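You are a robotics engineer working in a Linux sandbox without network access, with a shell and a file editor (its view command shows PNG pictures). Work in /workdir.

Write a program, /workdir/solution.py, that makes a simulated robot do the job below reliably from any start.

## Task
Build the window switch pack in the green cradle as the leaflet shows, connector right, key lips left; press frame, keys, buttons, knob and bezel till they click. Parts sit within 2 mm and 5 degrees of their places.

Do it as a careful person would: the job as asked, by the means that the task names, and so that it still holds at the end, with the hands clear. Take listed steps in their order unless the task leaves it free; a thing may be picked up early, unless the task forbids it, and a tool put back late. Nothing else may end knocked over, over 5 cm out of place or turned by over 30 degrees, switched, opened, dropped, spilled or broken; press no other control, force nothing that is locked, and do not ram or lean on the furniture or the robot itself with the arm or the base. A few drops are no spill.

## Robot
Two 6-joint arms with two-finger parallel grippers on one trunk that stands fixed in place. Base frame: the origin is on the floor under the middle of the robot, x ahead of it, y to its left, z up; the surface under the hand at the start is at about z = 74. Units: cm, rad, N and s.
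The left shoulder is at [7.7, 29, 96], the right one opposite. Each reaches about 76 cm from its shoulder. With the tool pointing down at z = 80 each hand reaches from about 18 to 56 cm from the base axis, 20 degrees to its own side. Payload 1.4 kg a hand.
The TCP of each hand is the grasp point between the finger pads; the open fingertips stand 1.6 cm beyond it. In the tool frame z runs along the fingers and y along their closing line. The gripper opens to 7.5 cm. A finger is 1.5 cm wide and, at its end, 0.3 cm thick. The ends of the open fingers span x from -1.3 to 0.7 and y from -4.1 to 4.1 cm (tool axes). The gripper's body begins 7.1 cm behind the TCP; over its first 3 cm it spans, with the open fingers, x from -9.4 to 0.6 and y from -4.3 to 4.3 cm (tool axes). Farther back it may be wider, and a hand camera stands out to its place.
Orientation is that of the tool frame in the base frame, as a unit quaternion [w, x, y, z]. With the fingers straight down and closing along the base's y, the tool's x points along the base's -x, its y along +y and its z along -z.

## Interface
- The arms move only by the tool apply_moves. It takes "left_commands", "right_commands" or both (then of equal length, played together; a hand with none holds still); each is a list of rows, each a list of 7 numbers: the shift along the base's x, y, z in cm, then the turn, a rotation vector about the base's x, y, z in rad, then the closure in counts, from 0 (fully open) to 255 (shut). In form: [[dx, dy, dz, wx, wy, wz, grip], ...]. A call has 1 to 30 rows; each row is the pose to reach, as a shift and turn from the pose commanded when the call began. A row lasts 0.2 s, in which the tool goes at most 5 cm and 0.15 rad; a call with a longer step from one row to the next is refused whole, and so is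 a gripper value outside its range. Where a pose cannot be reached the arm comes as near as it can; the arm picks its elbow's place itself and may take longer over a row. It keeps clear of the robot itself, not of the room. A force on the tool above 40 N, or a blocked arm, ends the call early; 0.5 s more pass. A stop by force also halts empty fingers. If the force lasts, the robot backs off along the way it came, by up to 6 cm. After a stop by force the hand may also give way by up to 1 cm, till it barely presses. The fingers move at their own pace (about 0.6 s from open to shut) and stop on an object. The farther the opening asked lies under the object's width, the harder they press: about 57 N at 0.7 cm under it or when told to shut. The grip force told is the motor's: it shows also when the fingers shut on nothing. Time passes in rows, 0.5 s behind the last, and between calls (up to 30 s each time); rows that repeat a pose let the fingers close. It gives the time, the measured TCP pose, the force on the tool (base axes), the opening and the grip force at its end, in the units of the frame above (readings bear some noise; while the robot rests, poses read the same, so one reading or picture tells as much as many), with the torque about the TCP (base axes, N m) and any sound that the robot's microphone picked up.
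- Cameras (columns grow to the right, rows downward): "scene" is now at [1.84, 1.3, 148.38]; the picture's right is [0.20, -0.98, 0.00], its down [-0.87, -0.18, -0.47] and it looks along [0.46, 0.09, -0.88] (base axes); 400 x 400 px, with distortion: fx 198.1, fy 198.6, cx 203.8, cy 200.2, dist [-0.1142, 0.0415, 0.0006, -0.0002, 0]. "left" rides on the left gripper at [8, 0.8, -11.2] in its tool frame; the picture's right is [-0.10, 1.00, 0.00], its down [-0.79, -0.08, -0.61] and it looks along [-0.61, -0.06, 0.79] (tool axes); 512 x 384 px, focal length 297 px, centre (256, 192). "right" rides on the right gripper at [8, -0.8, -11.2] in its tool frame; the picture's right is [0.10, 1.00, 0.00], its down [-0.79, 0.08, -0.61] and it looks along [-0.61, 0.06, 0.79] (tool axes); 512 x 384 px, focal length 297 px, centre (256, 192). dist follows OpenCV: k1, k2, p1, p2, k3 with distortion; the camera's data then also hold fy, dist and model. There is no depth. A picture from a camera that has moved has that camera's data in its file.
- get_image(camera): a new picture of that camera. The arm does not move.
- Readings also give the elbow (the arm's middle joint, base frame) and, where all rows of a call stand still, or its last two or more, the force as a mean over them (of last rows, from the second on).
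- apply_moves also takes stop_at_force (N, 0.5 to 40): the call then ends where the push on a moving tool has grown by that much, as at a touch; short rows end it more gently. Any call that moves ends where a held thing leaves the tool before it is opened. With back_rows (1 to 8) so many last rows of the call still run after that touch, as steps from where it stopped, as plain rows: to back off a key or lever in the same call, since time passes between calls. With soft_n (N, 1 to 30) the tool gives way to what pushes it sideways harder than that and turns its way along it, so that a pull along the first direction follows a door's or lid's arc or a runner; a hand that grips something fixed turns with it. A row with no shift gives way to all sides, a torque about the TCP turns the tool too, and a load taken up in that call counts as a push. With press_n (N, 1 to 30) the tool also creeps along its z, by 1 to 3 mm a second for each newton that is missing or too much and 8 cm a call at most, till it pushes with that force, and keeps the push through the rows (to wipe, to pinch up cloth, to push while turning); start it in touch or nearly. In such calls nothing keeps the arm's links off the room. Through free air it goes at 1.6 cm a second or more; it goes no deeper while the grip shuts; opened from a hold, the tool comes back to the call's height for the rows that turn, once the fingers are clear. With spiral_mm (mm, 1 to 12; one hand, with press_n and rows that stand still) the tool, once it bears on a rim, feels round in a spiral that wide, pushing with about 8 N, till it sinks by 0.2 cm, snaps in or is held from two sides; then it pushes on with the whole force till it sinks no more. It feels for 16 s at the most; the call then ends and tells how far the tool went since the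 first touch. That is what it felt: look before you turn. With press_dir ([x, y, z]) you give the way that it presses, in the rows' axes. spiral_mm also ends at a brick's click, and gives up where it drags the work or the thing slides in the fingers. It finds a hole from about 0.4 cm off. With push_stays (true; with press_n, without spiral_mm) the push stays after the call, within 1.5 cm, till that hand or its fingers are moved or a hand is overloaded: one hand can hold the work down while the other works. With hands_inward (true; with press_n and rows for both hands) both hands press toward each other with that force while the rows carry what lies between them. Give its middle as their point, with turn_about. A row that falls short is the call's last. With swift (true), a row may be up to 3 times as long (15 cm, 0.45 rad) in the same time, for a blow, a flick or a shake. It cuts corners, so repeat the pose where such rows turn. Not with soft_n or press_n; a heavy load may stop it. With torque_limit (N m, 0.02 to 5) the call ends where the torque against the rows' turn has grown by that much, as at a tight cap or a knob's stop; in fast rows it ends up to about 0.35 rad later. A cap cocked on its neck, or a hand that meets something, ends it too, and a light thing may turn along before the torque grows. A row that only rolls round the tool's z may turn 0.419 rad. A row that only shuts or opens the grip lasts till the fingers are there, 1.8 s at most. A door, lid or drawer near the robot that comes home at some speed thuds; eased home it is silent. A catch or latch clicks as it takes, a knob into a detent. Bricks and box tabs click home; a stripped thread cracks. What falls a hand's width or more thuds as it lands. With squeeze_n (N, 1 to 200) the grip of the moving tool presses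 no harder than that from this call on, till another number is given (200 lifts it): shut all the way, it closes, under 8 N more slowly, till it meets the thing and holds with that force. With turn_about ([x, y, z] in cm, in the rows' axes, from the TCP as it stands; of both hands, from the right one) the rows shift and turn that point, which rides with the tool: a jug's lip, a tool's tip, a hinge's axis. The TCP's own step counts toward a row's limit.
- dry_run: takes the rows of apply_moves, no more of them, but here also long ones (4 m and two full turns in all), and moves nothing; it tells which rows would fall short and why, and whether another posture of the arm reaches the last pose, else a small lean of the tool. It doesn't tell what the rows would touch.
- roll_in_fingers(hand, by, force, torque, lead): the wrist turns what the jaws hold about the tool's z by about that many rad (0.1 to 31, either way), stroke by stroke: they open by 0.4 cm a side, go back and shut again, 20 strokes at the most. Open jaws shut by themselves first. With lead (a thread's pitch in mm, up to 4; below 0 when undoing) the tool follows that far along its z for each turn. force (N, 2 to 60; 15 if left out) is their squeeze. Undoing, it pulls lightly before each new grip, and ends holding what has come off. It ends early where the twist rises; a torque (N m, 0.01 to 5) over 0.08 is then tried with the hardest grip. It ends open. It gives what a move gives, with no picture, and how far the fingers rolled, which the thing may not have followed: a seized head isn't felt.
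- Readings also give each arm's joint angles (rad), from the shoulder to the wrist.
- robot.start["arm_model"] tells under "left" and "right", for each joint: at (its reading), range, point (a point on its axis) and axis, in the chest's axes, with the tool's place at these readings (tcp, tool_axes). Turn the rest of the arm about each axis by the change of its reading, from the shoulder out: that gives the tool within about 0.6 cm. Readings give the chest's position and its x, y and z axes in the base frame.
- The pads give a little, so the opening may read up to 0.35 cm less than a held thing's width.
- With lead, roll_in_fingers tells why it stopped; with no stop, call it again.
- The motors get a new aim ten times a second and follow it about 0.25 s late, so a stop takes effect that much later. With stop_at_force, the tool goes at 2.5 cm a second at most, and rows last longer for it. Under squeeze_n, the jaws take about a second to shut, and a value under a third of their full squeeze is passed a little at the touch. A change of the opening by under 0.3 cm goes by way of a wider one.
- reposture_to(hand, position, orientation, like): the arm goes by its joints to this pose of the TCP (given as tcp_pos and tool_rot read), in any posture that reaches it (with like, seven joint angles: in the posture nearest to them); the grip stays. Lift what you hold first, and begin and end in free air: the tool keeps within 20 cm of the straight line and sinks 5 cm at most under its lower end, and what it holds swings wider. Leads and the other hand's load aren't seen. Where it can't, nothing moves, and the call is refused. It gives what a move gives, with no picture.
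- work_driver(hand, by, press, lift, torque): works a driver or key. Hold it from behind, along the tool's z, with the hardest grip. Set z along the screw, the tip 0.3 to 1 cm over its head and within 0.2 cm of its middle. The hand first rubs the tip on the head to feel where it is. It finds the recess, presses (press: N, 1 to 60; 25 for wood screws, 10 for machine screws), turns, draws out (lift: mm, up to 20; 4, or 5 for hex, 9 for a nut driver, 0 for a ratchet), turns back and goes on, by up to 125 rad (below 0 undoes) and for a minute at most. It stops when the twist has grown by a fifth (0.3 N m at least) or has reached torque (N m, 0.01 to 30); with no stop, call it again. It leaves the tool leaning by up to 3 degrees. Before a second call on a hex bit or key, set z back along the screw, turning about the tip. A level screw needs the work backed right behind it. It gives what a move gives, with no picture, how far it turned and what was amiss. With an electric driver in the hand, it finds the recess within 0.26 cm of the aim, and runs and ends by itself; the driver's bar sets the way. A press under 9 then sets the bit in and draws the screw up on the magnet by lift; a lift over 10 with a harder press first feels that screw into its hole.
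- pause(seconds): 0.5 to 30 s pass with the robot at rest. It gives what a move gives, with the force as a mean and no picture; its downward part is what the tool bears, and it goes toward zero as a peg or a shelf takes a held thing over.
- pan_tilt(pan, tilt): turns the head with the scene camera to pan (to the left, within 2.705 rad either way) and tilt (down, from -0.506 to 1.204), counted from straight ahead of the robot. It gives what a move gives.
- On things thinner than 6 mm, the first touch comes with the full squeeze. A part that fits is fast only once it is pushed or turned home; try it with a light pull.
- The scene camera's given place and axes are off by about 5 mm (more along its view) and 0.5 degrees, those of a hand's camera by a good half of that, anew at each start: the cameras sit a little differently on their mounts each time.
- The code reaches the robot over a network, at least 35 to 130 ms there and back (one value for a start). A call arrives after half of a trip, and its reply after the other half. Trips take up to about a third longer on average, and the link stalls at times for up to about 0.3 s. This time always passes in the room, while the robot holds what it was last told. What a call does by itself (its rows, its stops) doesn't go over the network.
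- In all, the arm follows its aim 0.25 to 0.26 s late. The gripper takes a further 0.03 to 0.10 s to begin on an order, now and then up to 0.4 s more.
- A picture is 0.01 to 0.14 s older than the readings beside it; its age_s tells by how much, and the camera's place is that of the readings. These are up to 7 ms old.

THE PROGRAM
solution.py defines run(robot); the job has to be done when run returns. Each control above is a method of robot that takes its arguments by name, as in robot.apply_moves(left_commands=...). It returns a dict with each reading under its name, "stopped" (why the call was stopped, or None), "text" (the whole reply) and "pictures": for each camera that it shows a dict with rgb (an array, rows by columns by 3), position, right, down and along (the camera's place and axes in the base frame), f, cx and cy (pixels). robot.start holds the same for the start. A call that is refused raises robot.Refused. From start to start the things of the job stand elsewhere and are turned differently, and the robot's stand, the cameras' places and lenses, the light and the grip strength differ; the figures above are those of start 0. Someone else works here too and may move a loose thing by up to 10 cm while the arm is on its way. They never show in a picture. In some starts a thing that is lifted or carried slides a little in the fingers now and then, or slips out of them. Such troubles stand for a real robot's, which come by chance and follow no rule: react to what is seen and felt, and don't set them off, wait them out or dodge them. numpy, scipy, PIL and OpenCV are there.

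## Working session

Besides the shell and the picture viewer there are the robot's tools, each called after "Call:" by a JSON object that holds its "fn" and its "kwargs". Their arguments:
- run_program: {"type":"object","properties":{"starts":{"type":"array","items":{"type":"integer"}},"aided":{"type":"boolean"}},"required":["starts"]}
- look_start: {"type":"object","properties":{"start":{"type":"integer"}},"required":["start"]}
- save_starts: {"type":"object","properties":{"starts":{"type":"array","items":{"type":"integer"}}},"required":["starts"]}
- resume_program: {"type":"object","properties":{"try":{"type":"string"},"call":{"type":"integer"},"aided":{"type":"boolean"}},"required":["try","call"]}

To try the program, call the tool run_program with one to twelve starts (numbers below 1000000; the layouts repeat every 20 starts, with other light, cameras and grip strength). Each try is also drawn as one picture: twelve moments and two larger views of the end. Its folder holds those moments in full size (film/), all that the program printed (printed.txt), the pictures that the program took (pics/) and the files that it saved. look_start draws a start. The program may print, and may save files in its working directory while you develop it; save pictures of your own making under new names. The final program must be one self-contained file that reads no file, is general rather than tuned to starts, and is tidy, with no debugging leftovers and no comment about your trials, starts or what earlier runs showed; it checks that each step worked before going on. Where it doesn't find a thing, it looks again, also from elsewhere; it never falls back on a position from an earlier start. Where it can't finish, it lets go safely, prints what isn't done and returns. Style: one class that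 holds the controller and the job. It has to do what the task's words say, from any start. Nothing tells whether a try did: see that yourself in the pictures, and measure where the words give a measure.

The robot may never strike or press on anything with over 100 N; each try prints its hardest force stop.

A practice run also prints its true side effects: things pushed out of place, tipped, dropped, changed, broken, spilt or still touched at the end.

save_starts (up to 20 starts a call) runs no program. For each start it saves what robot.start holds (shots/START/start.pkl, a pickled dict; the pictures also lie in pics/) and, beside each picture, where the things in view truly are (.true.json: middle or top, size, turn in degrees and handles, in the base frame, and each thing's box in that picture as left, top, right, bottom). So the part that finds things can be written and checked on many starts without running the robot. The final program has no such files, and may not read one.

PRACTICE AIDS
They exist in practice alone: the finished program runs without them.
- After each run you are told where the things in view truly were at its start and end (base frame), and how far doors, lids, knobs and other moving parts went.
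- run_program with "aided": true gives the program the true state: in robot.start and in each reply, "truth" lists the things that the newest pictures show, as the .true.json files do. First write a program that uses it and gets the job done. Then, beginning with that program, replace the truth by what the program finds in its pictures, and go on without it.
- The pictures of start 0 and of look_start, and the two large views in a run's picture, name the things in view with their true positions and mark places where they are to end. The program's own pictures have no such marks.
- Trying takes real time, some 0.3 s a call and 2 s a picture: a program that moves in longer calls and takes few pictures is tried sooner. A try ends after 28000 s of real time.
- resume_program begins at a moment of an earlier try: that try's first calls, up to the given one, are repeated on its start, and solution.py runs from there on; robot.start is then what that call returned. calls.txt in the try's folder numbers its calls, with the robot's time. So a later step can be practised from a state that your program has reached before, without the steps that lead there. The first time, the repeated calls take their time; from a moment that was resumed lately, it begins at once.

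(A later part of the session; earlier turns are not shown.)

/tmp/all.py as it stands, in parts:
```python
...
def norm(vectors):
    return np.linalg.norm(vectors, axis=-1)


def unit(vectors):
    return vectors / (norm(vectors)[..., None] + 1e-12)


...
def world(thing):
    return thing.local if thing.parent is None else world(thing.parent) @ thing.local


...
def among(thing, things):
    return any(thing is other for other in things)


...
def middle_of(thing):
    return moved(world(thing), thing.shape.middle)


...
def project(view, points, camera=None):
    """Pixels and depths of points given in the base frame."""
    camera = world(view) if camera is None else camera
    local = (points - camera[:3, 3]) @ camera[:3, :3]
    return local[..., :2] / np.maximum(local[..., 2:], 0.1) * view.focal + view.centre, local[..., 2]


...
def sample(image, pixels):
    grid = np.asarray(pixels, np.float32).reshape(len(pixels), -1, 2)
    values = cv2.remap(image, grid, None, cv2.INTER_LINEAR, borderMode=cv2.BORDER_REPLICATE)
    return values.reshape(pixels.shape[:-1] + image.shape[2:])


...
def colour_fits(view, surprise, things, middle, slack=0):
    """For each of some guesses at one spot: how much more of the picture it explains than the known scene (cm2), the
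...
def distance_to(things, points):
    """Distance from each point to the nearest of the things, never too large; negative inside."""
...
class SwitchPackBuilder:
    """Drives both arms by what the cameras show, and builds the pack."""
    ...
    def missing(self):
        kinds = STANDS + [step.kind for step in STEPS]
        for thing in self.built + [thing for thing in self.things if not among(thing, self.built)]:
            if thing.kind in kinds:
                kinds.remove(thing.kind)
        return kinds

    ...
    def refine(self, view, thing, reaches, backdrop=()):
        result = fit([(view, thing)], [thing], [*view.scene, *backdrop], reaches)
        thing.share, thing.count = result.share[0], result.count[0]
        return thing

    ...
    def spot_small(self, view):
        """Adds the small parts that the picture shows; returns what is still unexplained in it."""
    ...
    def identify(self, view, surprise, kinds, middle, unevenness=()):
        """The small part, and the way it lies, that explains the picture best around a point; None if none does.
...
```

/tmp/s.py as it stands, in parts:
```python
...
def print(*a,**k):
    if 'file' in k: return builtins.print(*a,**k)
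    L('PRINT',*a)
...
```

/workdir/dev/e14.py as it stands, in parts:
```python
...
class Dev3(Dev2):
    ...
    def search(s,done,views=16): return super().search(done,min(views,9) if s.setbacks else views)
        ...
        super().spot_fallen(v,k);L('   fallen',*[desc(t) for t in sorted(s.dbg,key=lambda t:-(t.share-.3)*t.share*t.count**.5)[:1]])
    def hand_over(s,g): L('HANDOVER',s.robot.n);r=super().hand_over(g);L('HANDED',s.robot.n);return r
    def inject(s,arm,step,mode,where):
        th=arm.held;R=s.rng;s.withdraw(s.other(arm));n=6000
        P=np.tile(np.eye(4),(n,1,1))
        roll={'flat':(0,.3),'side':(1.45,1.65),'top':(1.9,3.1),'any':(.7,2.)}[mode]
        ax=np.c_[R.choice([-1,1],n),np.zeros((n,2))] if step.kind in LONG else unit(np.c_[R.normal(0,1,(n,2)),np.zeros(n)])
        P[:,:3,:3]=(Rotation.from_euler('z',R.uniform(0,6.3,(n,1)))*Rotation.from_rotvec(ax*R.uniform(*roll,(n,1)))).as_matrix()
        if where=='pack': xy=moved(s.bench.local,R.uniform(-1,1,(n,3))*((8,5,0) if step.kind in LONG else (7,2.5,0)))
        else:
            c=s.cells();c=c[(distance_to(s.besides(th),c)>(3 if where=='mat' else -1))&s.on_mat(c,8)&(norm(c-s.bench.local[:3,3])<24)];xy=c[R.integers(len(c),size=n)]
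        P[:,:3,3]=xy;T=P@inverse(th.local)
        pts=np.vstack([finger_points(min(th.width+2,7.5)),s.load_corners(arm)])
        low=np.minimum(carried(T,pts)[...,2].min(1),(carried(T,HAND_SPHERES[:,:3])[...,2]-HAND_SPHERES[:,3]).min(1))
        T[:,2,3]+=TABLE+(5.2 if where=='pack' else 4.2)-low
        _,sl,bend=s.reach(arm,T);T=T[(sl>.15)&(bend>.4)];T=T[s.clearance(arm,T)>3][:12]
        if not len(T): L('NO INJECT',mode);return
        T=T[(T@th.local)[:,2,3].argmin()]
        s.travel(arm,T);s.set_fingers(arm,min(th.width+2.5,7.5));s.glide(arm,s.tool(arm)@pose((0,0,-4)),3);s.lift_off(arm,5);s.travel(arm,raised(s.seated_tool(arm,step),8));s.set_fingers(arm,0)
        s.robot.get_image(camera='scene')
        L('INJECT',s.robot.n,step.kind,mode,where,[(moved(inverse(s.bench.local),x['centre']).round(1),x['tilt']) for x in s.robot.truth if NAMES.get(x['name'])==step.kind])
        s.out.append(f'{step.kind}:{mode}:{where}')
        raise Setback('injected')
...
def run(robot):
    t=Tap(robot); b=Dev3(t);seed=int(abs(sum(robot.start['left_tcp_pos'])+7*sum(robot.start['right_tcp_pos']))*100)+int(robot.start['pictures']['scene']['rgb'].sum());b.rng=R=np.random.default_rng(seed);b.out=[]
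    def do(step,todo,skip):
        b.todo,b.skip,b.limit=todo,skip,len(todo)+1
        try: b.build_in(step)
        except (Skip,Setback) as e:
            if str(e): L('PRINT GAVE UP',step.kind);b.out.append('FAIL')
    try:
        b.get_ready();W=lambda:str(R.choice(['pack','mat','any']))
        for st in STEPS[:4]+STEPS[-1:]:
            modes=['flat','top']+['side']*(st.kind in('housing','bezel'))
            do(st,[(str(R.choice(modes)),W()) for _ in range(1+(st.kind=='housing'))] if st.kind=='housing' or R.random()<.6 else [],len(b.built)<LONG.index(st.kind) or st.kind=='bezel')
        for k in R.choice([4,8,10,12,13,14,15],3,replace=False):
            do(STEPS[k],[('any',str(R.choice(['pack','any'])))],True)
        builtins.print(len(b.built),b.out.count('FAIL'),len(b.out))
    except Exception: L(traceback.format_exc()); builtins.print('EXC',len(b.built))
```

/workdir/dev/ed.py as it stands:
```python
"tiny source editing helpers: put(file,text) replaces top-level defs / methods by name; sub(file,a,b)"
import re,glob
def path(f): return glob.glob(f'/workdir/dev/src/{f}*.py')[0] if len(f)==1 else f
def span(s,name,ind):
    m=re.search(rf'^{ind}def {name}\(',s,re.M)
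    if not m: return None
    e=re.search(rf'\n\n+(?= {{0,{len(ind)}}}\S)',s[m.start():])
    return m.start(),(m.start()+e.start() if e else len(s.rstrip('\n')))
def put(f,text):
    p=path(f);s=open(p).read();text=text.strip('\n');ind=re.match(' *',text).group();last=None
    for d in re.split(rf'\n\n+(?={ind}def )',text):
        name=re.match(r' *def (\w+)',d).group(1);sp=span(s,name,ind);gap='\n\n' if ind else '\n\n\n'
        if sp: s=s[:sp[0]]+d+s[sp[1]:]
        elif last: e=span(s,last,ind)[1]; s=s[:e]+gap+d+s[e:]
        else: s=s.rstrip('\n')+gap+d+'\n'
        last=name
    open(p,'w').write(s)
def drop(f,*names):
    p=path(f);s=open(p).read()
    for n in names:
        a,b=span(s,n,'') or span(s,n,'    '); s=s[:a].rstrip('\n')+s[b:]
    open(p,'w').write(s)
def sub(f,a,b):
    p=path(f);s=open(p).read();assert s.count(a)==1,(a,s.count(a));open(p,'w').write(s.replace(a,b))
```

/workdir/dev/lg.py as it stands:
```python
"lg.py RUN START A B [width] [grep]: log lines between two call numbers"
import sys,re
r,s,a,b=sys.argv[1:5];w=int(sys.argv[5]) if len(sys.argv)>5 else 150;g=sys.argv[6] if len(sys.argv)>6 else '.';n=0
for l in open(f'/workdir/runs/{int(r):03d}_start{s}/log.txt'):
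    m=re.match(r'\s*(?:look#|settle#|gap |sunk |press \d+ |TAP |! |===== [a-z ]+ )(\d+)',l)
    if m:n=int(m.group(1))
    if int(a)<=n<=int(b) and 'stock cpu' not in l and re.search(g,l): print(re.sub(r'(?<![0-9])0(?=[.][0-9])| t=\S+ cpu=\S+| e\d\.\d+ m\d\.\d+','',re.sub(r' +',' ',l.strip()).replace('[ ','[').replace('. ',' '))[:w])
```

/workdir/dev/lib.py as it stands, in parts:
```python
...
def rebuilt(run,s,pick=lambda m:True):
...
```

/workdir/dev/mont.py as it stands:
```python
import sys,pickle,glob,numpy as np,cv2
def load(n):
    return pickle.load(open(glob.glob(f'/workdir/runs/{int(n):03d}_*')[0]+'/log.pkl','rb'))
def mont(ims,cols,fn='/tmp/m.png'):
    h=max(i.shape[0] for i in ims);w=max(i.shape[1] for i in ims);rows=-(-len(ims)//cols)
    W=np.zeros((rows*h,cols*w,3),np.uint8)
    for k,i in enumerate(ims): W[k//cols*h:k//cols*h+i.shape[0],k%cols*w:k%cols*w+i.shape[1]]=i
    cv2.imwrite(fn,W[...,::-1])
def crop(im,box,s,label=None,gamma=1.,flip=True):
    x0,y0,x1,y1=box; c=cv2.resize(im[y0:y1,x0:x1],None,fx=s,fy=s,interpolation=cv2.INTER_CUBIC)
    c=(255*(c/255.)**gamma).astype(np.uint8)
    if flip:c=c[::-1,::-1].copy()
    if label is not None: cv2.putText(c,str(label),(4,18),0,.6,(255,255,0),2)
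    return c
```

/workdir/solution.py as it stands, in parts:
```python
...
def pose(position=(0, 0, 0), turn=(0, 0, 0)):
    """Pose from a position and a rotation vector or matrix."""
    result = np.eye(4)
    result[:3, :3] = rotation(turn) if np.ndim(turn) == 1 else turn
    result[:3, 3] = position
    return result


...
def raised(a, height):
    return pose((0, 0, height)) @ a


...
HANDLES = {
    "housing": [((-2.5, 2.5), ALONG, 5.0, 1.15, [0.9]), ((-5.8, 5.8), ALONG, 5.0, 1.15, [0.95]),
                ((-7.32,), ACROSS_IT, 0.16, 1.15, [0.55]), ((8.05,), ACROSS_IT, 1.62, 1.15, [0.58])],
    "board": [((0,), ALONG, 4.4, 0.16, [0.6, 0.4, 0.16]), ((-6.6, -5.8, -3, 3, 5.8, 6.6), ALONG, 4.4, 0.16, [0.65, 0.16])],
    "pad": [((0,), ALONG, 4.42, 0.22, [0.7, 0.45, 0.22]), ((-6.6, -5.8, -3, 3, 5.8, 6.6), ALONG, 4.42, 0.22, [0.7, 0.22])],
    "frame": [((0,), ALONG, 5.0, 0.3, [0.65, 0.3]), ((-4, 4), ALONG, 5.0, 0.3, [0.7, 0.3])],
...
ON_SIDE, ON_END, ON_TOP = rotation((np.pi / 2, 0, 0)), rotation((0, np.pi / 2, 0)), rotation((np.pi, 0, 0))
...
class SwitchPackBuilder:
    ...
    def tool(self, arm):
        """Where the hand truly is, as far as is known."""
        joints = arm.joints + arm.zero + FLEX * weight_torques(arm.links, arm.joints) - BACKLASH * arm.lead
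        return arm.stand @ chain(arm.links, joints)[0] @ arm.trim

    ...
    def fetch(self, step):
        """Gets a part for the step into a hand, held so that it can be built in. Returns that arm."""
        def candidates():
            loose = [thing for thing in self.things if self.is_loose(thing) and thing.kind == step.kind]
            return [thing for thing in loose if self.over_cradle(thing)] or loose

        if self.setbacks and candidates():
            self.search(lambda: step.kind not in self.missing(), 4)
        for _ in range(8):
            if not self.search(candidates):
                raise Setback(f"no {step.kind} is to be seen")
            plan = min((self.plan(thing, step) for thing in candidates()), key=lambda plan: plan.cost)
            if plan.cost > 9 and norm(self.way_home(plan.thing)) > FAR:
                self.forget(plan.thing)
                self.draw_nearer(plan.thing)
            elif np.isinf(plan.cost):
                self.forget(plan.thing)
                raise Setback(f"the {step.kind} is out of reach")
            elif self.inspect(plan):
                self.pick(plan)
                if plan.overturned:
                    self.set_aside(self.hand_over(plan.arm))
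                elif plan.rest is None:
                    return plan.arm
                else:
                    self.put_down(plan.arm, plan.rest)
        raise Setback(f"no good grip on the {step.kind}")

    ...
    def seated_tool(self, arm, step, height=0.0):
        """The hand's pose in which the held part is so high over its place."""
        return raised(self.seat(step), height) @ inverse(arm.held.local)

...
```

View /tmp/m.png

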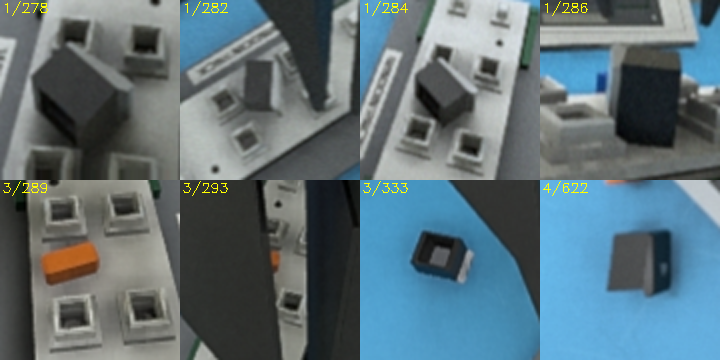

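```bash
cd /workdir/dev && cat > sma.py <<'E'
"sma.py RUN START kind calls: why identify fails"
from lib import *
run,s,kind=sys.argv[1:4];ns=[int(x) for x in sys.argv[4:]]
def desc(t): return f"{t.kind[:7]}@{middle_of(t).round(1)}up{t.local[2,:3].round(1)} s{t.share:.2f}x{t.count:.0f}"
for b,m,V in rebuilt(run,s,lambda m:m['n'] in ns):
    base=list(b.things)
    for v in V:
        tr=[x for x in v.truth or [] if all(w in x['name'] for w in kind.split())]
        if not tr: continue
        x=max(tr,key=lambda x:x['tilt']+10*x['centre'][2]);c=np.array(x['centre'])
        if not sample(v.usable,project(v,c[None])[0])[0]: continue
        b.things=[t for t in base if t.kind!=kind or t.step or norm(middle_of(t)-c)>3 and t.share>.5];v.scene=[t for t in v.scene if among(t,b.things) or t.kind in('finger','palm')];b.stray=kind;old=list(b.things)
        print(m['n'],v.name,c,x['tilt'],kind in b.missing())
        def ident(view,sur,kinds,mid,*a):
            log=[];b.refine=lambda *a:log.append(SwitchPackBuilder.refine(b,*a))
            r=SwitchPackBuilder.identify(b,view,sur,kinds,mid,*a)
            if norm(np.cross(mid-c,unit(c-world(v)[:3,3])))<2.5:
                print('  ident',len(kinds),mid.round(1),a,r and desc(r),len(log))
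                for t in sorted(log,key=lambda t:-t.share)[:2*(not r)]: print('       ',desc(t),np.round(colour_fits(v,sur,[t],middle_of(t))[0][:2],2),distance_to(b.things,middle_of(t)).round(2))
            return r
        b.identify=ident;b.spot_small(v)
E
python3 sma.py 25 1 "silver key" 278 282 284 286; python3 sma.py 25 3 pusher 289;  python3 sma.py 25 3 "silver key" 333;python3 sma.py 25 4 "black key" 622
```

```text
278 right [45.5 -9.5 77.2] 90 True
  ident 3 [44.9 -8.9 74.8] () None 16
        black k@[45.2 -8.9 74.9]up[0. 0. 1.] s0.00x0 [4.54 0.97] -0.11
        black k@[45.2 -9.1 74.9]up[0. 0. 1.] s0.00x0 [4.51 0.97] -0.11
  ident 1 [ 45.2 -10.   77. ] ((0.25, 0.25),) silver @[45.3 -9.7 77. ]up[0. 1. 0.] s0.79x48 4
  ident 3 [47.2 -7.4 74.8] () None 16
        silver @[46.9 -8.4 74.9]up[-0. -1. -0.] s0.94x4 [1.14 0.9 ] -0.15
        silver @[46.9 -8.1 75.2]up[ 1. -0.  0.] s0.26x9 [1.05 0.9 ] -0.09
  ident 1 [47.2 -8.6 77. ] ((0.25, 0.25),) None 8
        silver @[46.9 -7.7 76.9]up[0.  0.1 1. ] s0.41x55 [0.4  0.79] -0.16
        silver @[47.2 -7.7 76.8]up[ 0.  -0.2  1. ] s0.37x58 [0.33 0.78] -0.22
282 right [45.5 -9.5 77.2] 90 True
  ident 3 [ 44.8 -10.3  74.8] () None 16
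        black k@[ 44.  -10.3  74.9]up[-0. -0.  1.] s0.96x6 [2.46 0.89] -0.11
        black k@[ 44.2 -10.3  74.9]up[-0. -0.  1.] s0.94x4 [2.49 0.88] -0.11
  ident 1 [ 45.5 -10.3  77. ] ((0.25, 0.25),) None 5
        silver @[45.3 -9.7 77.1]up[-0.  1.  0.] s0.64x50 [2.9  0.97] 0.81
        silver @[45.3 -9.7 77.1]up[-0.   1.   0.1] s0.63x54 [2.9  0.97] 0.8
  ident 3 [43.4 -9.4 74.8] () None 16
        black k@[ 43.9 -10.4  74.9]up[0. 0. 1.] s0.81x6 [2.37 0.87] -0.11
        black k@[ 43.8 -10.2  74.9]up[-0. -0.  1.] s0.81x8 [2.1  0.84] -0.11
  ident 1 [44.2 -9.4 77. ] ((0.25, 0.25),) None 8
        silver @[45.1 -9.7 76.6]up[ 0.2  0.9 -0.4] s0.69x39 [2.2 0.8] 0.33
        silver @[44.8 -9.8 77. ]up[-0.5 -0.8 -0.3] s0.68x42 [2.73 0.95] 0.77
284 right [45.5 -9.5 77.2] 90 True
  ident 3 [45.6 -8.8 74.8] () None 16
        black k@[45.1 -8.7 74.9]up[0. 0. 1.] s0.00x0 [4.04 0.97] -0.11
        black k@[45.1 -8.8 74.9]up[0. 0. 1.] s0.00x0 [3.83 0.95] -0.11
  ident 1 [ 45.8 -10.1  77. ] ((0.25, 0.25),) silver @[45.3 -9.7 77.1]up[-0.  1. -0.] s0.86x45 8
286 right [45.5 -9.5 77.2] 90 True
  ident 3 [ 49.7 -13.3  74.8] () None 16
        black k@[ 49.9 -12.9  75.2]up[-1. -0. -0.] s0.34x22 [3.73 0.98] 0.49
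        black k@[ 49.9 -12.9  75.2]up[-1. -0. -0.] s0.33x22 [3.7  0.98] 0.49
  ident 1 [43.8 -9.1 77. ] ((0.25, 0.25),) None 8
        silver @[ 46.8 -10.7  77.2]up[-0.1 -0.   1. ] s0.58x50 [1.85 0.78] 0.39
        silver @[44.4 -9.5 77.6]up[-1.  -0.1 -0.1] s0.54x41 [2.5  0.87] 1.09
289 left [47.1 12.5 76.7] 90 True
  ident 1 [48.6 11.6 74.8] () None 8
        pusher@[48.8 12.2 75. ]up[0. 0. 1.] s0.00x0 [0.99 0.9 ] -0.22
        pusher@[48.8 12.2 75. ]up[0. 0. 1.] s0.00x0 [0.97 0.9 ] -0.22
  ident 1 [47.6 12.7 77. ] ((0.25, 0.25),) pusher@[47.9 12.6 76.5]up[-1.  -0.  -0.1] s0.99x27 8
333 left [40.1 30.7 74.8] 173 True
  ident 3 [40.9 30.7 74.8] () silver @[40.8 30.9 74.9]up[-0.  0. -1.] s0.94x63 16
622 left [41.6  2.7 74.9] 90 True
  ident 3 [41.8  3.  74.8] () black k@[42.1  3.  74.9]up[0. 1. 0.] s0.96x50 16
```

```bash
cd /workdir/dev && for a in "1 275 286" "3 326 336" "4 613 625"; do python3 lg.py 25 $a 200 | cut -c1-170; echo; done
```

```text
look#278 l[-0 -0 0 0 0 0.] r[.1 .1 .1 -.1 .1 -.1] *cra.97 *sil.31
seat [-.1 -.1 0 0 0 -0 ] .31 ([45.5, -9.5, 77.2], 145.0, 90, [76.3, 78.2])
PRINT Trying again: the silver key is not home.
view [0 9.] right
look#282 r[.5 .8 .6 -.2 -.1 -0 ]
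view [0 -1.] right
look#284 r[.7 .3 .5 -.2 0 -0 ]
+ new silver key@[.7 -1.2 3.1]-127/92 s.86x45
plan silver key@[.7 -1.2 3.1]-127/92 s.86x45 ('right', 51, 10.1, True)
look#286 r[-.6 .3 .7 -0 0 -0 ] *sil.42
plan silver key@[21.1 2.7 -0 ]17/0 s.97x35 ('right', 10, 1.1, False)

look#329 l[-0 -1.1 .7 -0 -0 .1] r[0 -0 -0 0 0 -0.] *cra.96 *sil.41
seat [.2 .1 0 0 0 0 ] .41 ([40.1, 30.7, 74.8], 63.0, 173, [73.7, 75.9])
PRINT Trying again: the silver key is not home.
view [-23 -1.] left
look#333 l[-.1 .4 -.3 .1 -.1 -0 ]
+ new rails@[-20.8 -3.9 .1]-180/0 s.96x177
+ new silver key@[-17.9 9.3 1.8]110/180 s.94x63
plan silver key@[16.2 -4 -0 ]-19/2 s.00x0 ('left', 35, 1.2, False)
plan silver key@[-17.9 9.3 1.8]110/180 s.94x63 ('left', 20, 8.6, True)
look#335 l[-.5 .8 -.1 -.1 0 -0 ] *sil.88 rac.00
faces silver key@[16.2 -4 0 ]-18/2 s.88x66 ([54.9, -2.5, 74.9], -64.0, 0, [74.0, 75.8])
settle#336 [-.5 -1.2 -1.7] .7

look#616 l[.3 .7 -.1 -.1 -.1 .1] r[0 -0 -0 -0 0 0.] *cra.33 hou.36 pad.09 *bla.17
seat [-0 -0 0 0 0 0.] .17 ([41.6, 2.7, 74.9], 88.0, 90, [74.0, 75.9])
PRINT Trying again: the black key is not home.
view [4 7.] left
look#620 l[.5 -.2 -1.1 0 -0 0 ] cra.34 hou.39 pad.10
view [6 -3.] left
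look#622 l[0 .6 .3 -.2 -.1 -.1] hou.50 pad.55
+ new black key@[-2.8 -15.2 .9]134/90 s.96x50
plan black key@[28.7 -5.3 -.1]162/0 s.00x0 ('right', 50, 5.4, True)
plan black key@[-2.8 -15.2 .9]134/90 s.96x50 ('right', 50, 8.1, True)
look#624 r[-0 .4 .6 -0 -0 .1] *bla.94
faces black key@[28.7 -5.2 -.1]159/0 s.94x40 ([69.9, -12.4, 74.9], 114.0, 0, [74.0, 75.8])
settle#625 [.7 -.2 -.6] .5
```

```bash
cd /workdir/dev && cat > t.py <<'E'
from ed import *
sub('i','''        if self.setbacks and candidates():
            self.search(lambda: step.kind not in self.missing(), 4)
        for _ in range(8):
''','''        for _ in range(8):
            if self.setbacks and candidates():
                self.search(lambda: step.kind not in self.missing(), 4)
''')
sub('e14.py',"""[mode]
""","""[mode]
        if mode=='top':
            F=pose((0,0,HANDLES[th.kind][0][3]),ON_TOP);th.local=th.prior=th.local@F
            try: arm=s.hand_over(arm)
            finally: th.local=th.prior=th.local@F
            roll=(2.9,3.14)
""")
sub('e14.py',"raised(s.seated_tool(arm,step),8)","raised(s.seated_tool(arm,step),8) if mode!='top' else raised(s.tool(arm),2)")
sub('e14.py',"len(todo)+1","len(todo)+3")
sub('e14.py',"modes=['flat','top']","modes=['flat','top','top']")
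E
python3 t.py && python3 chk.py && cat src/*.py tap.py e13.py e14.py > ../solution.py; cat inj.sh
```

```text
unused: ['os'] ['__init__', 'build']
r=$1; shift
for s in $@; do echo "## $s"; python3 lg.py $r $s 0 9999 ${W:-120} 'INJECT|HAND|HOLD|PRINT|faces' | grep -v injected | sed -E 's/PRINT (Trying again: )?/! /; s/array\(//g; s/[][(),]//g' | uniq; done
```

Call:
{"fn": "run_program", "kwargs": {"starts": [8,9,10,11,12,13], "aided": true}}

```text
start 8: the program ran to its end; ended at 1860 s after 789 calls; force stops 0; side effects: none; picture: runs/026_start8/film.png
truly, at the start (base frame, cm): dark grey housing middle [50.2, 23.8, 74.9], turned 115.0 degrees; green circuit board middle [35.5, 23.9, 75.4], turned -54.0 degrees; silicone key pad middle [29.6, 17.3, 75.5], turned -45.0 degrees; orange pusher middle [48.7, 0.1, 74.4], turned 120.0 degrees; orange pusher middle [24.2, 2.2, 75.0], turned 69.0 degrees; orange pusher middle [36.6, -1.6, 75.0], turned 136.0 degrees; orange pusher middle [51.3, -5.4, 75.0], turned 57.0 degrees; white guide frame middle [23.8, 11.4, 75.7], turned -41.0 degrees; silver window key middle [58.6, -2.1, 74.9], turned -125.0 degrees; silver window key middle [63.5, -0.1, 74.9], turned 113.0 degrees; black window key middle [39.5, -4.8, 74.9], turned -52.0 degrees; black window key middle [48.3, -14.6, 74.9], turned -47.0 degrees; red push button middle [28.6, -2.0, 74.7], turned 13.0 degrees; green push button middle [57.9, -12.9, 74.7], turned 30.0 degrees; black mirror knob middle [43.4, 14.8, 75.0], turned 39.0 degrees; grey trim bezel middle [68.0, 6.9, 74.7], turned 143.0 degrees
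truly, at the end (base frame, cm): dark grey housing middle [50.3, 7.6, 75.7], turned -45.0 degrees; green circuit board middle [49.8, 8.1, 75.5], turned -45.0 degrees; silicone key pad middle [49.8, 8.1, 75.8], turned -45.0 degrees; orange pusher middle [48.7, 0.1, 74.4], turned 120.0 degrees; orange pusher middle [30.1, 4.6, 75.0], turned -29.0 degrees; orange pusher middle [38.9, 14.4, 74.4], turned 25.0 degrees; orange pusher middle [51.3, -5.4, 75.0], turned 57.0 degrees; white guide frame middle [49.8, 8.1, 76.7], turned -45.0 degrees; silver window key middle [58.6, -2.1, 74.9], turned -125.0 degrees; black window key middle [39.5, -4.8, 74.9], turned -52.0 degrees; black window key middle [48.3, -14.6, 74.9], turned -47.0 degrees; red push button middle [28.6, -2.0, 74.7], turned 13.0 degrees; green push button middle [34.3, -2.6, 74.7], turned 1.0 degrees; door middle [19.2, -82.9, 99.9], turned to 0.0 degrees (shut 0.0, open 100.0)
truly, parts that move: door turns from 0 (shut) to 100 (open) degrees: 0 at the start, 0 to 0 on the way, 0 at the end
4 0 9

start 9: the program ran to its end; ended at 2152 s after 935 calls; force stops 0; side effects: none; picture: runs/026_start9/film.png
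truly, at the start (base frame, cm): dark grey housing middle [46.9, 24.7, 74.9], turned 127.0 degrees; green circuit board middle [36.7, 23.7, 75.4], turned -43.0 degrees; silicone key pad middle [29.0, 17.9, 75.5], turned -46.0 degrees; orange pusher middle [30.3, 0.1, 75.0], turned -179.0 degrees; orange pusher middle [34.3, 0.9, 75.0], turned -74.0 degrees; orange pusher middle [44.3, -19.6, 75.0], turned 77.0 degrees; orange pusher middle [54.9, 13.9, 75.0], turned 54.0 degrees; white guide frame middle [21.9, 10.0, 75.7], turned -43.0 degrees; silver window key middle [58.7, -0.8, 74.9], turned -44.0 degrees; silver window key middle [56.6, -12.6, 74.9], turned -66.0 degrees; black window key middle [56.9, -5.2, 74.9], turned -80.0 degrees; black window key middle [56.8, -18.7, 74.9], turned 19.0 degrees; red push button middle [50.4, -14.1, 74.7], turned -161.0 degrees; blue push button middle [44.7, 5.0, 74.7], turned 136.0 degrees; green push button middle [61.2, 16.0, 74.7], turned -57.0 degrees; grey trim bezel middle [64.5, 3.6, 74.7], turned -56.0 degrees
truly, at the end (base frame, cm): 
truly, parts that move: door turns from 0 (shut) to 100 (open) degrees: 0 at the start, 0 to 0 on the way, 0 at the end
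4 0 9

start 10: the program ran to its end; ended at 1840 s after 580 calls; force stops 0; side effects: none; picture: runs/026_start10/film.png
truly, at the start (base frame, cm): dark grey housing middle [56.0, -13.1, 74.9], turned -89.0 degrees; green circuit board middle [46.9, -14.5, 75.4], turned -98.0 degrees; silicone key pad middle [37.3, -12.5, 75.5], turned -89.0 degrees; orange pusher middle [36.5, -45.3, 75.0], turned -75.0 degrees; orange pusher middle [29.3, -63.0, 75.0], turned 19.0 degrees; orange pusher middle [31.2, -34.7, 75.0], turned 123.0 degrees; orange pusher middle [25.0, -54.1, 75.0], turned 151.0 degrees; white guide frame middle [30.5, -13.3, 75.7], turned -88.0 degrees; silver window key middle [45.1, -45.7, 74.9], turned -95.0 degrees; silver window key middle [48.2, -53.7, 74.9], turned -91.0 degrees; black window key middle [44.2, -53.6, 74.9], turned -77.0 degrees; black window key middle [28.1, -45.2, 74.9], turned -109.0 degrees; red push button middle [30.1, -27.1, 74.7], turned -120.0 degrees; green push button middle [40.1, -33.5, 74.7], turned -158.0 degrees; black mirror knob middle [40.7, -45.7, 75.0], turned -11.0 degrees; grey trim bezel middle [56.8, -45.5, 74.7], turned -90.0 degrees
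truly, at the end (base frame, cm): dark grey housing middle [58.7, -31.5, 74.7], turned -86.0 degrees; green circuit board middle [55.1, -13.0, 74.1], turned 106.0 degrees; silicone key pad middle [38.5, -13.6, 75.3], turned 90.0 degrees; orange pusher middle [36.5, -45.3, 75.0], turned -75.0 degrees; orange pusher middle [25.0, -54.1, 75.0], turned 151.0 degrees; white guide frame middle [46.2, -13.7, 76.0], turned -92.0 degrees; silver window key middle [29.5, -51.1, 74.9], turned 106.0 degrees; silver window key middle [48.2, -53.7, 74.9], turned -91.0 degrees; black window key middle [41.4, -53.0, 74.9], turned -12.0 degrees; black window key middle [25.1, -39.1, 74.8], turned 61.0 degrees; blue push button middle [34.4, -50.5, 74.7], turned 173.0 degrees; green push button middle [40.1, -33.5, 74.7], turned -158.0 degrees; black mirror knob middle [41.0, -46.1, 74.7], turned 15.0 degrees; grey trim bezel middle [47.7, -38.5, 75.9], turned 28.0 degrees; orange grease pot middle [34.8, 63.3, 75.7], turned -90.0 degrees; red dusting brush middle [26.8, 66.2, 74.9], turned -180.0 degrees
0 3 10

start 11: the program ran to its end; ended at 1959 s after 820 calls; force stops 0; side effects: none; picture: runs/026_start11/film.png
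truly, at the start (base frame, cm): dark grey housing middle [44.0, 29.3, 74.9], turned -42.0 degrees; green circuit board middle [34.8, 22.4, 75.4], turned -43.0 degrees; silicone key pad middle [30.2, 17.5, 75.5], turned -49.0 degrees; orange pusher middle [56.0, -7.3, 75.0], turned 100.0 degrees; orange pusher middle [40.2, 9.7, 75.0], turned 68.0 degrees; orange pusher middle [42.3, -14.9, 75.0], turned 105.0 degrees; orange pusher middle [45.3, 20.6, 75.0], turned -93.0 degrees; white guide frame middle [23.1, 9.2, 75.7], turned -22.0 degrees; silver window key middle [60.8, 0.0, 74.9], turned -76.0 degrees; black window key middle [51.0, -5.6, 74.9], turned 51.0 degrees; black window key middle [47.3, -14.0, 74.9], turned -62.0 degrees; red push button middle [52.6, 15.6, 74.7], turned -26.0 degrees; green push button middle [45.0, -8.0, 74.7], turned 20.0 degrees; black mirror knob middle [48.9, 18.2, 75.0], turned 176.0 degrees; grey trim bezel middle [64.9, 9.0, 74.7], turned -47.0 degrees; grey tray middle [13.7, 38.4, 75.1], turned -45.0 degrees
truly, at the end (base frame, cm): dark grey housing middle [50.3, 7.6, 75.7], turned -45.0 degrees; green circuit board middle [49.9, 8.1, 75.5], turned -45.0 degrees; silicone key pad middle [49.8, 8.1, 75.8], turned -45.0 degrees; orange pusher middle [55.8, -5.4, 74.4], turned 116.0 degrees; orange pusher middle [39.7, 10.3, 74.4], turned 0.0 degrees; orange pusher middle [42.3, -14.9, 75.0], turned 105.0 degrees; white guide frame middle [49.8, 8.1, 76.7], turned -45.0 degrees; black window key middle [31.8, -1.4, 74.9], turned -15.0 degrees; black window key middle [50.1, -1.6, 75.2], turned 85.0 degrees; blue push button middle [60.8, 18.6, 74.7], turned 139.0 degrees; green push button middle [45.0, -8.0, 74.7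], turned 20.0 degrees; grey trim bezel middle [29.4, 17.4, 75.4], turned 135.0 degrees; door middle [19.2, -82.9, 99.9], turned to 0.0 degrees (shut 0.0, open 100.0); grey tray middle [13.7, 38.4, 75.1], turned -45.0 degrees; leaflet middle [67.6, 26.8, 87.3], turned -44.0 degrees
truly, parts that move: door turns from 0 (shut) to 100 (open) degrees: 0 at the start, 0 to 0 on the way, 0 at the end
4 1 10

start 12: the program ran to its end; ended at 2568 s after 826 calls; force stops 0; side effects: none; picture: runs/026_start12/film.png
truly, at the start (base frame, cm): dark grey housing middle [44.5, 27.2, 74.9], turned -36.0 degrees; green circuit board middle [35.0, 23.9, 75.4], turned -51.0 degrees; silicone key pad middle [30.5, 14.1, 75.3], turned -43.0 degrees; orange pusher middle [46.3, -13.4, 75.0], turned 119.0 degrees; orange pusher middle [58.6, -13.9, 75.0], turned 15.0 degrees; orange pusher middle [32.9, -3.1, 75.0], turned -72.0 degrees; orange pusher middle [40.4, -3.8, 75.0], turned 142.0 degrees; white guide frame middle [21.9, 11.1, 75.7], turned -55.0 degrees; silver window key middle [55.3, -1.7, 74.9], turned -66.0 degrees; silver window key middle [66.5, -13.1, 74.9], turned -55.0 degrees; black window key middle [60.4, 1.2, 74.9], turned -170.0 degrees; black window key middle [56.3, -21.3, 74.9], turned 45.0 degrees; red push button middle [41.7, 15.3, 74.7], turned 87.0 degrees; blue push button middle [44.1, 17.9, 74.7], turned -50.0 degrees; green push button middle [54.0, -13.1, 74.7], turned 83.0 degrees; black mirror knob middle [47.6, -7.6, 75.0], turned -108.0 degrees
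truly, at the end (base frame, cm): dark grey housing middle [41.7, 8.2, 75.5], turned 113.0 degrees; green circuit board middle [39.2, 28.6, 74.1], turned 135.0 degrees; silicone key pad middle [34.0, 18.9, 74.5], turned 48.0 degrees; orange pusher middle [47.4, -12.8, 74.4], turned 119.0 degrees; orange pusher middle [60.7, -13.0, 74.4], turned -147.0 degrees; orange pusher middle [34.3, -2.6, 74.4], turned -72.0 degrees; orange pusher middle [40.4, -3.8, 75.0], turned 142.0 degrees; white guide frame middle [62.8, -12.0, 75.3], turned -128.0 degrees; silver window key middle [55.3, -1.7, 74.9], turned -66.0 degrees; silver window key middle [66.5, -13.2, 74.9], turned -53.0 degrees; black window key middle [32.0, 4.5, 74.8], turned -75.0 degrees; black window key middle [56.3, -21.3, 74.9], turned 45.0 degrees; green push button middle [40.7, -9.5, 74.7], turned 120.0 degrees; black mirror knob middle [35.1, -6.8, 75.0], turned -53.0 degrees; grey trim bezel middle [50.3, 6.0, 76.6], turned 56.0 degrees; grey tray middle [13.7, 38.4, 75.1], turned -45.0 degrees
truly, parts that move: door turns from 0 (shut) to 100 (open) degrees: 0 at the start, 0 to 0 on the way, 0 at the end
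0 4 10

start 13: the program ran to its end; ended at 1545 s after 660 calls; force stops 0; side effects: none; picture: runs/026_start13/film.png
truly, at the start (base frame, cm): dark grey housing middle [44.4, 26.0, 74.9], turned -47.0 degrees; green circuit board middle [36.7, 23.4, 75.4], turned -49.0 degrees; silicone key pad middle [31.9, 18.0, 75.5], turned -47.0 degrees; orange pusher middle [37.4, 0.6, 75.0], turned -66.0 degrees; orange pusher middle [49.7, 28.2, 75.0], turned 74.0 degrees; white guide frame middle [23.5, 11.2, 75.7], turned -45.0 degrees; silver window key middle [62.6, 1.1, 74.9], turned -59.0 degrees; silver window key middle [55.6, -12.6, 74.9], turned -45.0 degrees; black window key middle [67.3, -1.3, 74.9], turned -20.0 degrees; black window key middle [56.2, -6.2, 74.9], turned -45.0 degrees; red push button middle [41.3, 13.2, 74.7], turned 73.0 degrees; blue push button middle [64.6, 6.5, 74.7], turned -149.0 degrees; grey trim bezel middle [71.2, -13.7, 74.7], turned 11.0 degrees; grey tray middle [13.7, 38.4, 75.1], turned -45.0 degrees; leaflet middle [71.2, 25.3, 87.3], turned -47.0 degrees; door middle [19.2, -82.9, 99.9], turned to 0.0 degrees (shut 0.0, open 100.0)
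truly, at the end (base frame, cm): dark grey housing middle [50.4, 7.7, 75.7], turned -45.0 degrees; orange pusher middle [61.7, 11.3, 75.0], turned 80.0 degrees; white guide frame middle [49.9, 8.2, 76.7], turned -45.0 degrees; silver window key middle [58.0, 17.1, 74.9], turned -14.0 degrees; silver window key middle [46.9, 11.0, 77.4], turned 106.0 degrees; black window key middle [66.9, -1.3, 74.9], turned -11.0 degrees; black window key middle [56.2, -6.2, 74.9], turned -45.0 degrees; blue push button middle [64.6, 6.5, 74.7], turned -149.0 degrees; grey trim bezel middle [34.8, 22.5, 76.0], turned -45.0 degrees; leaflet middle [71.2, 25.3, 87.3], turned -47.0 degrees; door middle [19.2, -82.9, 99.9], turned to 0.0 degrees (shut 0.0, open 100.0)
truly, parts that move: door turns from 0 (shut) to 100 (open) degrees: 0 at the start, 0 to 0 on the way, 0 at the end
4 0 7
```

```bash
cd /workdir/dev; W=100 sh inj.sh 26 8 9 10 11 12 13 | grep -v -E "^faces|HOLDING" | cut -c1-90 | tr '\n' '|' | sed 's/## /\n## /g; s/HANDOVER/HO/g; s/HANDED/ok/g; s/INJECT/INJ/g; s/the //g'
```

```text
## 8|HO 53|ok 62|INJ 69 housing top any -2.2 -3.9 1.6 176|HO 115|ok 125|INJ 132 housing top mat 20.3 6  1.8 7|HO 194|ok 204|INJ 211 board top mat 6.9 -15.5 .6 176|HO 223|ok 232|INJ 285 pad flat pack 5.9 -.2 2.2 0|INJ 370 frame flat any -11.3 -16.1 2.1 1|INJ 449 bezel flat pack -.6 3.7 3.1 20|! no bezel is to be seen.|INJ 527 knob any pack 4.8 -3.7 1.5 88|! no good grip on knob.|INJ 710 pusher any any 5.1 -5.5 .4 90 -12  -2.6 .4 90 10.8|INJ 764 green button any any -.8 -16.9 .7 0|
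## 9|! left arm stopped short: stopped in row 8 left hand: held thing left th|HO 64|ok 73|INJ 80 housing top pack 2.8 -3.8 1.5 168|INJ 119 housing flat mat 5.6 -13.9 1  176|HO 137|ok 146|HO 187|ok 196|INJ 204 board top any 2.2 -3.5 1.6 162|HO 221|ok 230|HO 279|ok 288|INJ 296 pad top pack 5.7 -1.9 2  171|HO 309|ok 319|INJ 399 frame flat any .8 -.6 2.7 0|INJ 495 bezel side any 17.3 -.7 1.2 3|INJ 547 blue button any pack .8 -5.7 .7 180|! no good grip on blue button.|INJ 738 pusher any any -8.3 -20  .4 90 17.1 -7.3 .4 90 16.|INJ 790 knob any any -14.6 -10.9 .8 90|! no good grip on knob.|
## 10|HO 36|ok 46|INJ 54 housing top any -18.3 -14.8 2.1 173|INJ 77 housing side mat -3.8 12.5 1.5 162|! housing has slipped.|! housing is out of reach.|! GAVE UP housing|HO 151|ok 160|INJ 167 pad top mat -24.1 -3.5 1.1 168|INJ 236 bezel side pack 4.5 -1.6 2.2 12|! no bezel is to be seen.|! GAVE UP bezel|INJ 361 silver key any any 11.8 -11.5 .9 0 18.3 2.7 .9 0|INJ 399 black key any pack -1.9 -.5 1.6 173|! fingers have not caught black key.|INJ 504 blue button any any 15.4 -11.2 .7 180|! no good grip on blue button.|! no good grip on blue button.|! no good grip on blue button.|! no good grip on blue button.|! GAVE UP blue button|
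## 11|HO 33|ok 42|INJ 49 housing top pack -2.7 -7.6 1.2 179|! fingers have not caught housing.|HO 83|ok 92|INJ 100 housing top pack -5.4 -6.7 1.8 1|! right arm stopped short: stopped in row 9 right hand: held thing left |INJ 196 board flat any -16.2 -16  2.4 5|HO 259|ok 268|INJ 275 pad top pack -4.9 -4.5 1.6 163|HO 290|ok 299|INJ 376 frame flat any -6.6 -14.2 1.4 5|! right arm stopped short: stopped in row 9 right hand: held thing left |INJ 525 bezel side any 13.1 -7.2 1.7 17|INJ 581 red button any pack 3.7 9.2 .7 0|INJ 652 blue button any pack .3 14.4 .7 90|! no blue button is to be seen.|! GAVE UP blue button|INJ 779 black key any pack 10.5 -9.6 .9 0 6.8 -7.4 1.2 90|
## 12|HO 33|ok 42|INJ 49 housing top pack -4.5 -5.3 1.5 172|! fingers have not caught housing.|! GAVE UP housing|HO 133|ok 142|INJ 149 board top any -8.5 -14.9 1.3 169|HO 161|ok 170|! board is out of reach.|! GAVE UP board|HO 259|! frame cannot be turned over.|HO 283|ok 292|HO 308|ok 317|! left arm stopped short: stopped in row 14 left hand: arm was blocked |! left arm stopped short: stopped in row 20 left hand: arm was blocked |! left arm stopped short: stopped in row 8 left hand: arm was blocked f|! left arm stopped short: stopped in row 13 left hand: arm was blocked |! left arm stopped short: stopped in row 15 left hand: arm was blocked |! left arm stopped short: stopped in row 16 left hand: arm was blocked |! GAVE UP frame|! bezel is out of reach.|HO 423|ok 432|INJ 439 bezel top any 1.4 -.9 2.6 171|! no bezel is to be seen.|! GAVE UP bezel|INJ 548 black key any pack -5.6 .3 1.6 173 25.2 -15.7 .9 0|INJ 605 knob any any -14.7 -10.9 .7 90|! fingers have not caught knob.|! fingers have not caught knob.|INJ 730 green button any any -5.8 -18.6 .7 90|! no green button is to be seen.|
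## 13|INJ 40 housing side mat 23.8 3.6 2  7|INJ 110 housing flat mat 11.8 -.2 1.7 6|HO 160|ok 169|INJ 176 board top mat -6.9 7.1 1.5 169|! fingers have not caught board.|HO 202|ok 211|HO 273|ok 282|INJ 289 pad top any -4.3 -.5 2.3 168|HO 304|ok 314|INJ 470 red button any any 12.3 -13.5 .7 180|! no good grip on red button.|INJ 592 pusher any pack 4.1 10.1 1  0 -10.1 -7.6 .4 90 -16|INJ 631 silver key any pack 12.1 3.6 .9 0 -5.9 -.7 3.4 90|
```

```bash
cd /workdir/dev && python3 lg.py 26 8 527 700 200 'plan|faces|new knob|PRINT|forg' | sed -E 's/array\(//g; s/[][(),]/ /g; s/  +/ /g' | cut -c1-110 | head -32; echo;  python3 lg.py 26 10 504 600 200 'plan|faces|new blue|PRINT|forg|look' | sed -E 's/array\(//g; s/[][(),]/ /g; s/  +/ /g' | cut -c1-110 | head -14
```

```text
+ new knob@ 4.5 -5.7 1.3 97/84 s.91x31
plan knob@ 4.5 -5.7 1.3 97/84 s.91x31 'left' -1 5.1 True 
faces knob@ 4.5 -5.5 1.7 34/86 s.81x38 49.8 1.6 75.5 -52.0 88 74.4 76.6 
plan knob@ -22.6 6.8 .7 154/90 s.90x38 'left' 20 3.4 True 
faces knob@ -22.7 6.8 .7 153/90 s.80x29 38.4 29.9 74.8 16.0 90 73.8 75.7 
plan knob@ -18.7 8.8 .7 131/90 s.93x29 'left' 20 3.4 True 
faces knob@ -18.7 8.8 .8 128/90 s.86x29 42.8 28.5 74.7 .0 90 73.9 75.6 
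plan knob@ -26.8 13 .7 173/90 s.92x29 'left' 20 3.4 True 
faces knob@ -26.8 12.9 .8 175/90 s.89x29 39.8 37.0 74.8 32.0 90 73.9 75.6 
plan knob@ -26.6 8.9 .7 139/90 s.96x29 'left' 20 3.4 True 
faces knob@ -26.7 9 .7 124/90 s.91x42 37.3 34.2 74.7 2.0 90 73.9 75.6 
plan knob@ -22.8 8.9 .7 130/90 s.88x42 'left' 20 3.5 True 
faces knob@ -22.9 8.9 .8 126/90 s.83x29 39.9 31.4 74.7 1.0 90 73.9 75.6 
plan knob@ -26.6 19.1 .7 -178/90 s.93x29 'left' 20 3.4 True 
faces knob@ -26.7 19.2 .7 175/90 s.94x37 43.9 41.2 74.7 45.0 90 73.9 75.6 
plan knob@ -26.6 25.5 .7 178/90 s.92x42 'left' 20 3.5 True 
faces knob@ -26.6 25.3 .8 180/90 s.89x29 48.4 45.5 74.7 46.0 90 73.9 75.6 
PRINT Trying again: no good grip on the knob.
plan knob@ -19 6.7 .7 120/90 s.97x29 'left' 20 3.4 True 
faces knob@ -19 6.7 .8 120/90 s.90x29 41.4 27.2 74.8 -13.0 90 73.9 75.6 
plan knob@ -24.6 21.4 .7 -179/90 s.96x29 'left' 50 4.1 True 
faces knob@ -24.6 21.5 .7 -178/90 s.98x19 47.0 41.3 74.7 46.0 90 73.9 75.6 
plan knob@ -25.9 9.7 0 -5/0 s.99x25 'left' 20 .5 False 
faces knob@ -25.9 9.6 0 -4/0 s.96x44 38.4 33.3 75.0 -162.0 0 74.0 76.0 
plan pusher@ 4.5 -7.5 .4 -11/90 s.00x0 'right' 20 4.9 True 
plan pusher@ 10.6 -8.5 -0 101/0 s.00x0 'right' 20 2.2 True 
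plan pusher@ -2.5 -16.3 -0 92/1 s.00x0 'left' 20 .8 False 
plan pusher@ -14 -22.4 -0 115/1 s.00x0 'left' -6 1.1 False 

look#507 l 0 -0 0 0 0 -0. r -.9 -.2 .2 .2 .1 -0 *cra.42 *blu.01
look#510 r -.3 -.3 .7 .3 -.2 0 kno.51
look#512 r -.2 -.6 -.3 -.1 .1 -.1 cra.59 hou.59
+ new blue button@ 16 -11.6 0 83/0 s.97x27
plan blue button@ 16 -11.6 0 83/0 s.97x27 'right' 15 .5 False 
look#514 r -.8 .2 .4 0 -.1 -.1 *blu.82
faces blue button@ 16 -11.6 1.5 83/180 s.82x28 changed 34.4 -50.5 74.7 173.0 180 74.0 75.5 
plan blue button@ 16 -11.6 1.5 83/180 s.82x28 'right' 50 6.6 True 
look#516 r -2.2 -.2 .7 .2 -0 -0 *blu.96
faces blue button@ 15.9 -12.2 .7 -5/90 s.96x22 changed 34.4 -50.5 74.7 173.0 180 74.0 75.5 
plan blue button@ 15.9 -12.2 .7 -5/90 s.96x22 'right' 5 3.5 True 
look#518 r -.4 .2 0 -0 -.1 .1 bez.47 *blu.81
faces blue button@ 15.9 -11.6 1.5 173/180 s.81x26 changed 34.4 -50.5 74.7 173.0 180 74.0 75.5 
plan blue button@ 15.9 -11.6 1.5 173/180 s.81x26 'right' 50 6.4 True 
```

```bash
cd /workdir/dev && cat > l.sh <<'E'
python3 lg.py $1 $2 $3 $4 300 "${5:-.}" | sed -E 's/array\(//g; s/[][(),]/ /g; s/  +/ /g; s/ button//g; s/PRINT Trying again: the/!/' | cut -c1-${W:-110}
E
W=85 sh l.sh 26 9 547 700 'faces' | head -12; W=85 sh l.sh 26 13 470 590 'faces' | head -6; echo; sh l.sh 26 10 77 135 'plan|new hou|PRINT|fallen|gap|TAP' | head -24
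```

```text
faces blue@ .4 -6.4 1.5 55/180 s.89x28 changed 45.6 3.4 74.7 -170.0 180 74.0 75.5 
faces blue@ .3 -6.4 1.5 56/180 s.92x24 45.6 3.4 74.7 -170.0 180 74.0 75.5 
faces blue@ -1.6 -21 1.5 16/180 s1.00x24 33.9 -5.6 74.7 151.0 180 74.0 75.5 
faces blue@ -11.3 -17.3 .7 -44/90 s.95x24 29.7 4.6 74.7 83.0 90 74.0 75.4 
faces blue@ .7 -19.6 .7 -49/90 s.98x25 36.7 -5.5 74.7 75.0 90 74.0 75.4 
faces blue@ -11 -15.5 .7 -42/90 s.91x25 31.1 5.7 74.7 91.0 90 74.0 75.4 
faces blue@ -21 6.9 .7 -16/90 s.75x28 39.5 28.5 74.7 121.0 90 74.0 75.4 
faces blue@ -1.7 -18.2 .7 79/90 s.89x25 35.2 -4.1 74.7 -134.0 90 74.0 75.4 
faces blue@ -12 -12.4 .7 91/90 s.85x27 32.5 7.1 74.7 -104.0 90 74.0 75.4 
faces blue@ 8 -22 .8 -18/90 s.75x28 changed 39.0 -13.1 74.7 -119.0 90 74.0 75.4 
faces blue@ 7.6 -22.2 .7 -20/90 s.92x26 39.0 -13.1 74.7 -119.0 90 74.0 75.4 
faces red@ 14.1 -13 1.5 108/180 s1.00x28 changed 50.5 -11.1 74.7 63.0 180 74.0 75.5 
faces red@ 14 -13.1 1.5 108/180 s1.00x28 50.5 -11.1 74.7 63.0 180 74.0 75.5 
faces red@ -1.7 -18.1 .7 6/90 s.91x25 35.5 -2.8 74.7 -59.0 90 74.0 75.4 
faces red@ -14.1 5.6 .7 -19/90 s.95x25 43.6 22.7 74.7 -74.0 90 74.0 75.4 
faces red@ -25.9 6.6 .7 68/90 s.92x25 35.5 31.1 74.7 1.0 90 74.0 75.4 
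faces red@ -20.5 5.9 -0 46/0 s.98x25 changed 39.6 26.8 74.7 -89.0 90 74.0 75.4 

fallen housing@ -3.3 12.6 2.1 26/160 s.99x95
fallen housing@ -3.2 12.2 1.2 26/18 s.71x160
+ new housing@ -3.2 12.2 1.2 26/18 s.71x160
plan housing@ -3.2 12.2 1.2 26/18 s.71x160 'right' 17 3.3 True 
gap 96 .0 .16 -0 -11.7 -6.5 -2.7 0 0 
! housing has slipped.
fallen housing@ -19.3 -2.5 2.4 -162/169 s.51x118
fallen housing@ -18.1 -3.7 2.1 -179/4 s.65x131
fallen housing@ -3 10.7 4 20/169 s.74x76
fallen housing@ -3.4 12.3 2.2 21/172 s.68x116
fallen housing@ -1.7 -3.1 2.9 -1/172 s.54x89
fallen housing@ -3.8 13.1 1.9 19/160 s.96x82
+ new housing@ -3.8 13.1 1.9 19/160 s.96x82
plan housing@ -3.8 13.1 1.9 19/160 s.96x82 'left' 28 inf False 
! housing is out of reach.
fallen housing@ -3.7 13.2 1.7 19/160 s.92x132
+ new housing@ -3.7 13.2 1.7 19/160 s.92x132
plan housing@ -3.7 13.2 1.7 19/160 s.92x132 'left' 28 inf False 
! housing is out of reach.
fallen housing@ -3.7 13.2 1.7 19/159 s.99x129
+ new housing@ -3.7 13.2 1.7 19/159 s.99x129
plan housing@ -3.7 13.2 1.7 19/159 s.99x129 'left' 28 inf False 
! housing is out of reach.
PRINT GAVE UP housing
```

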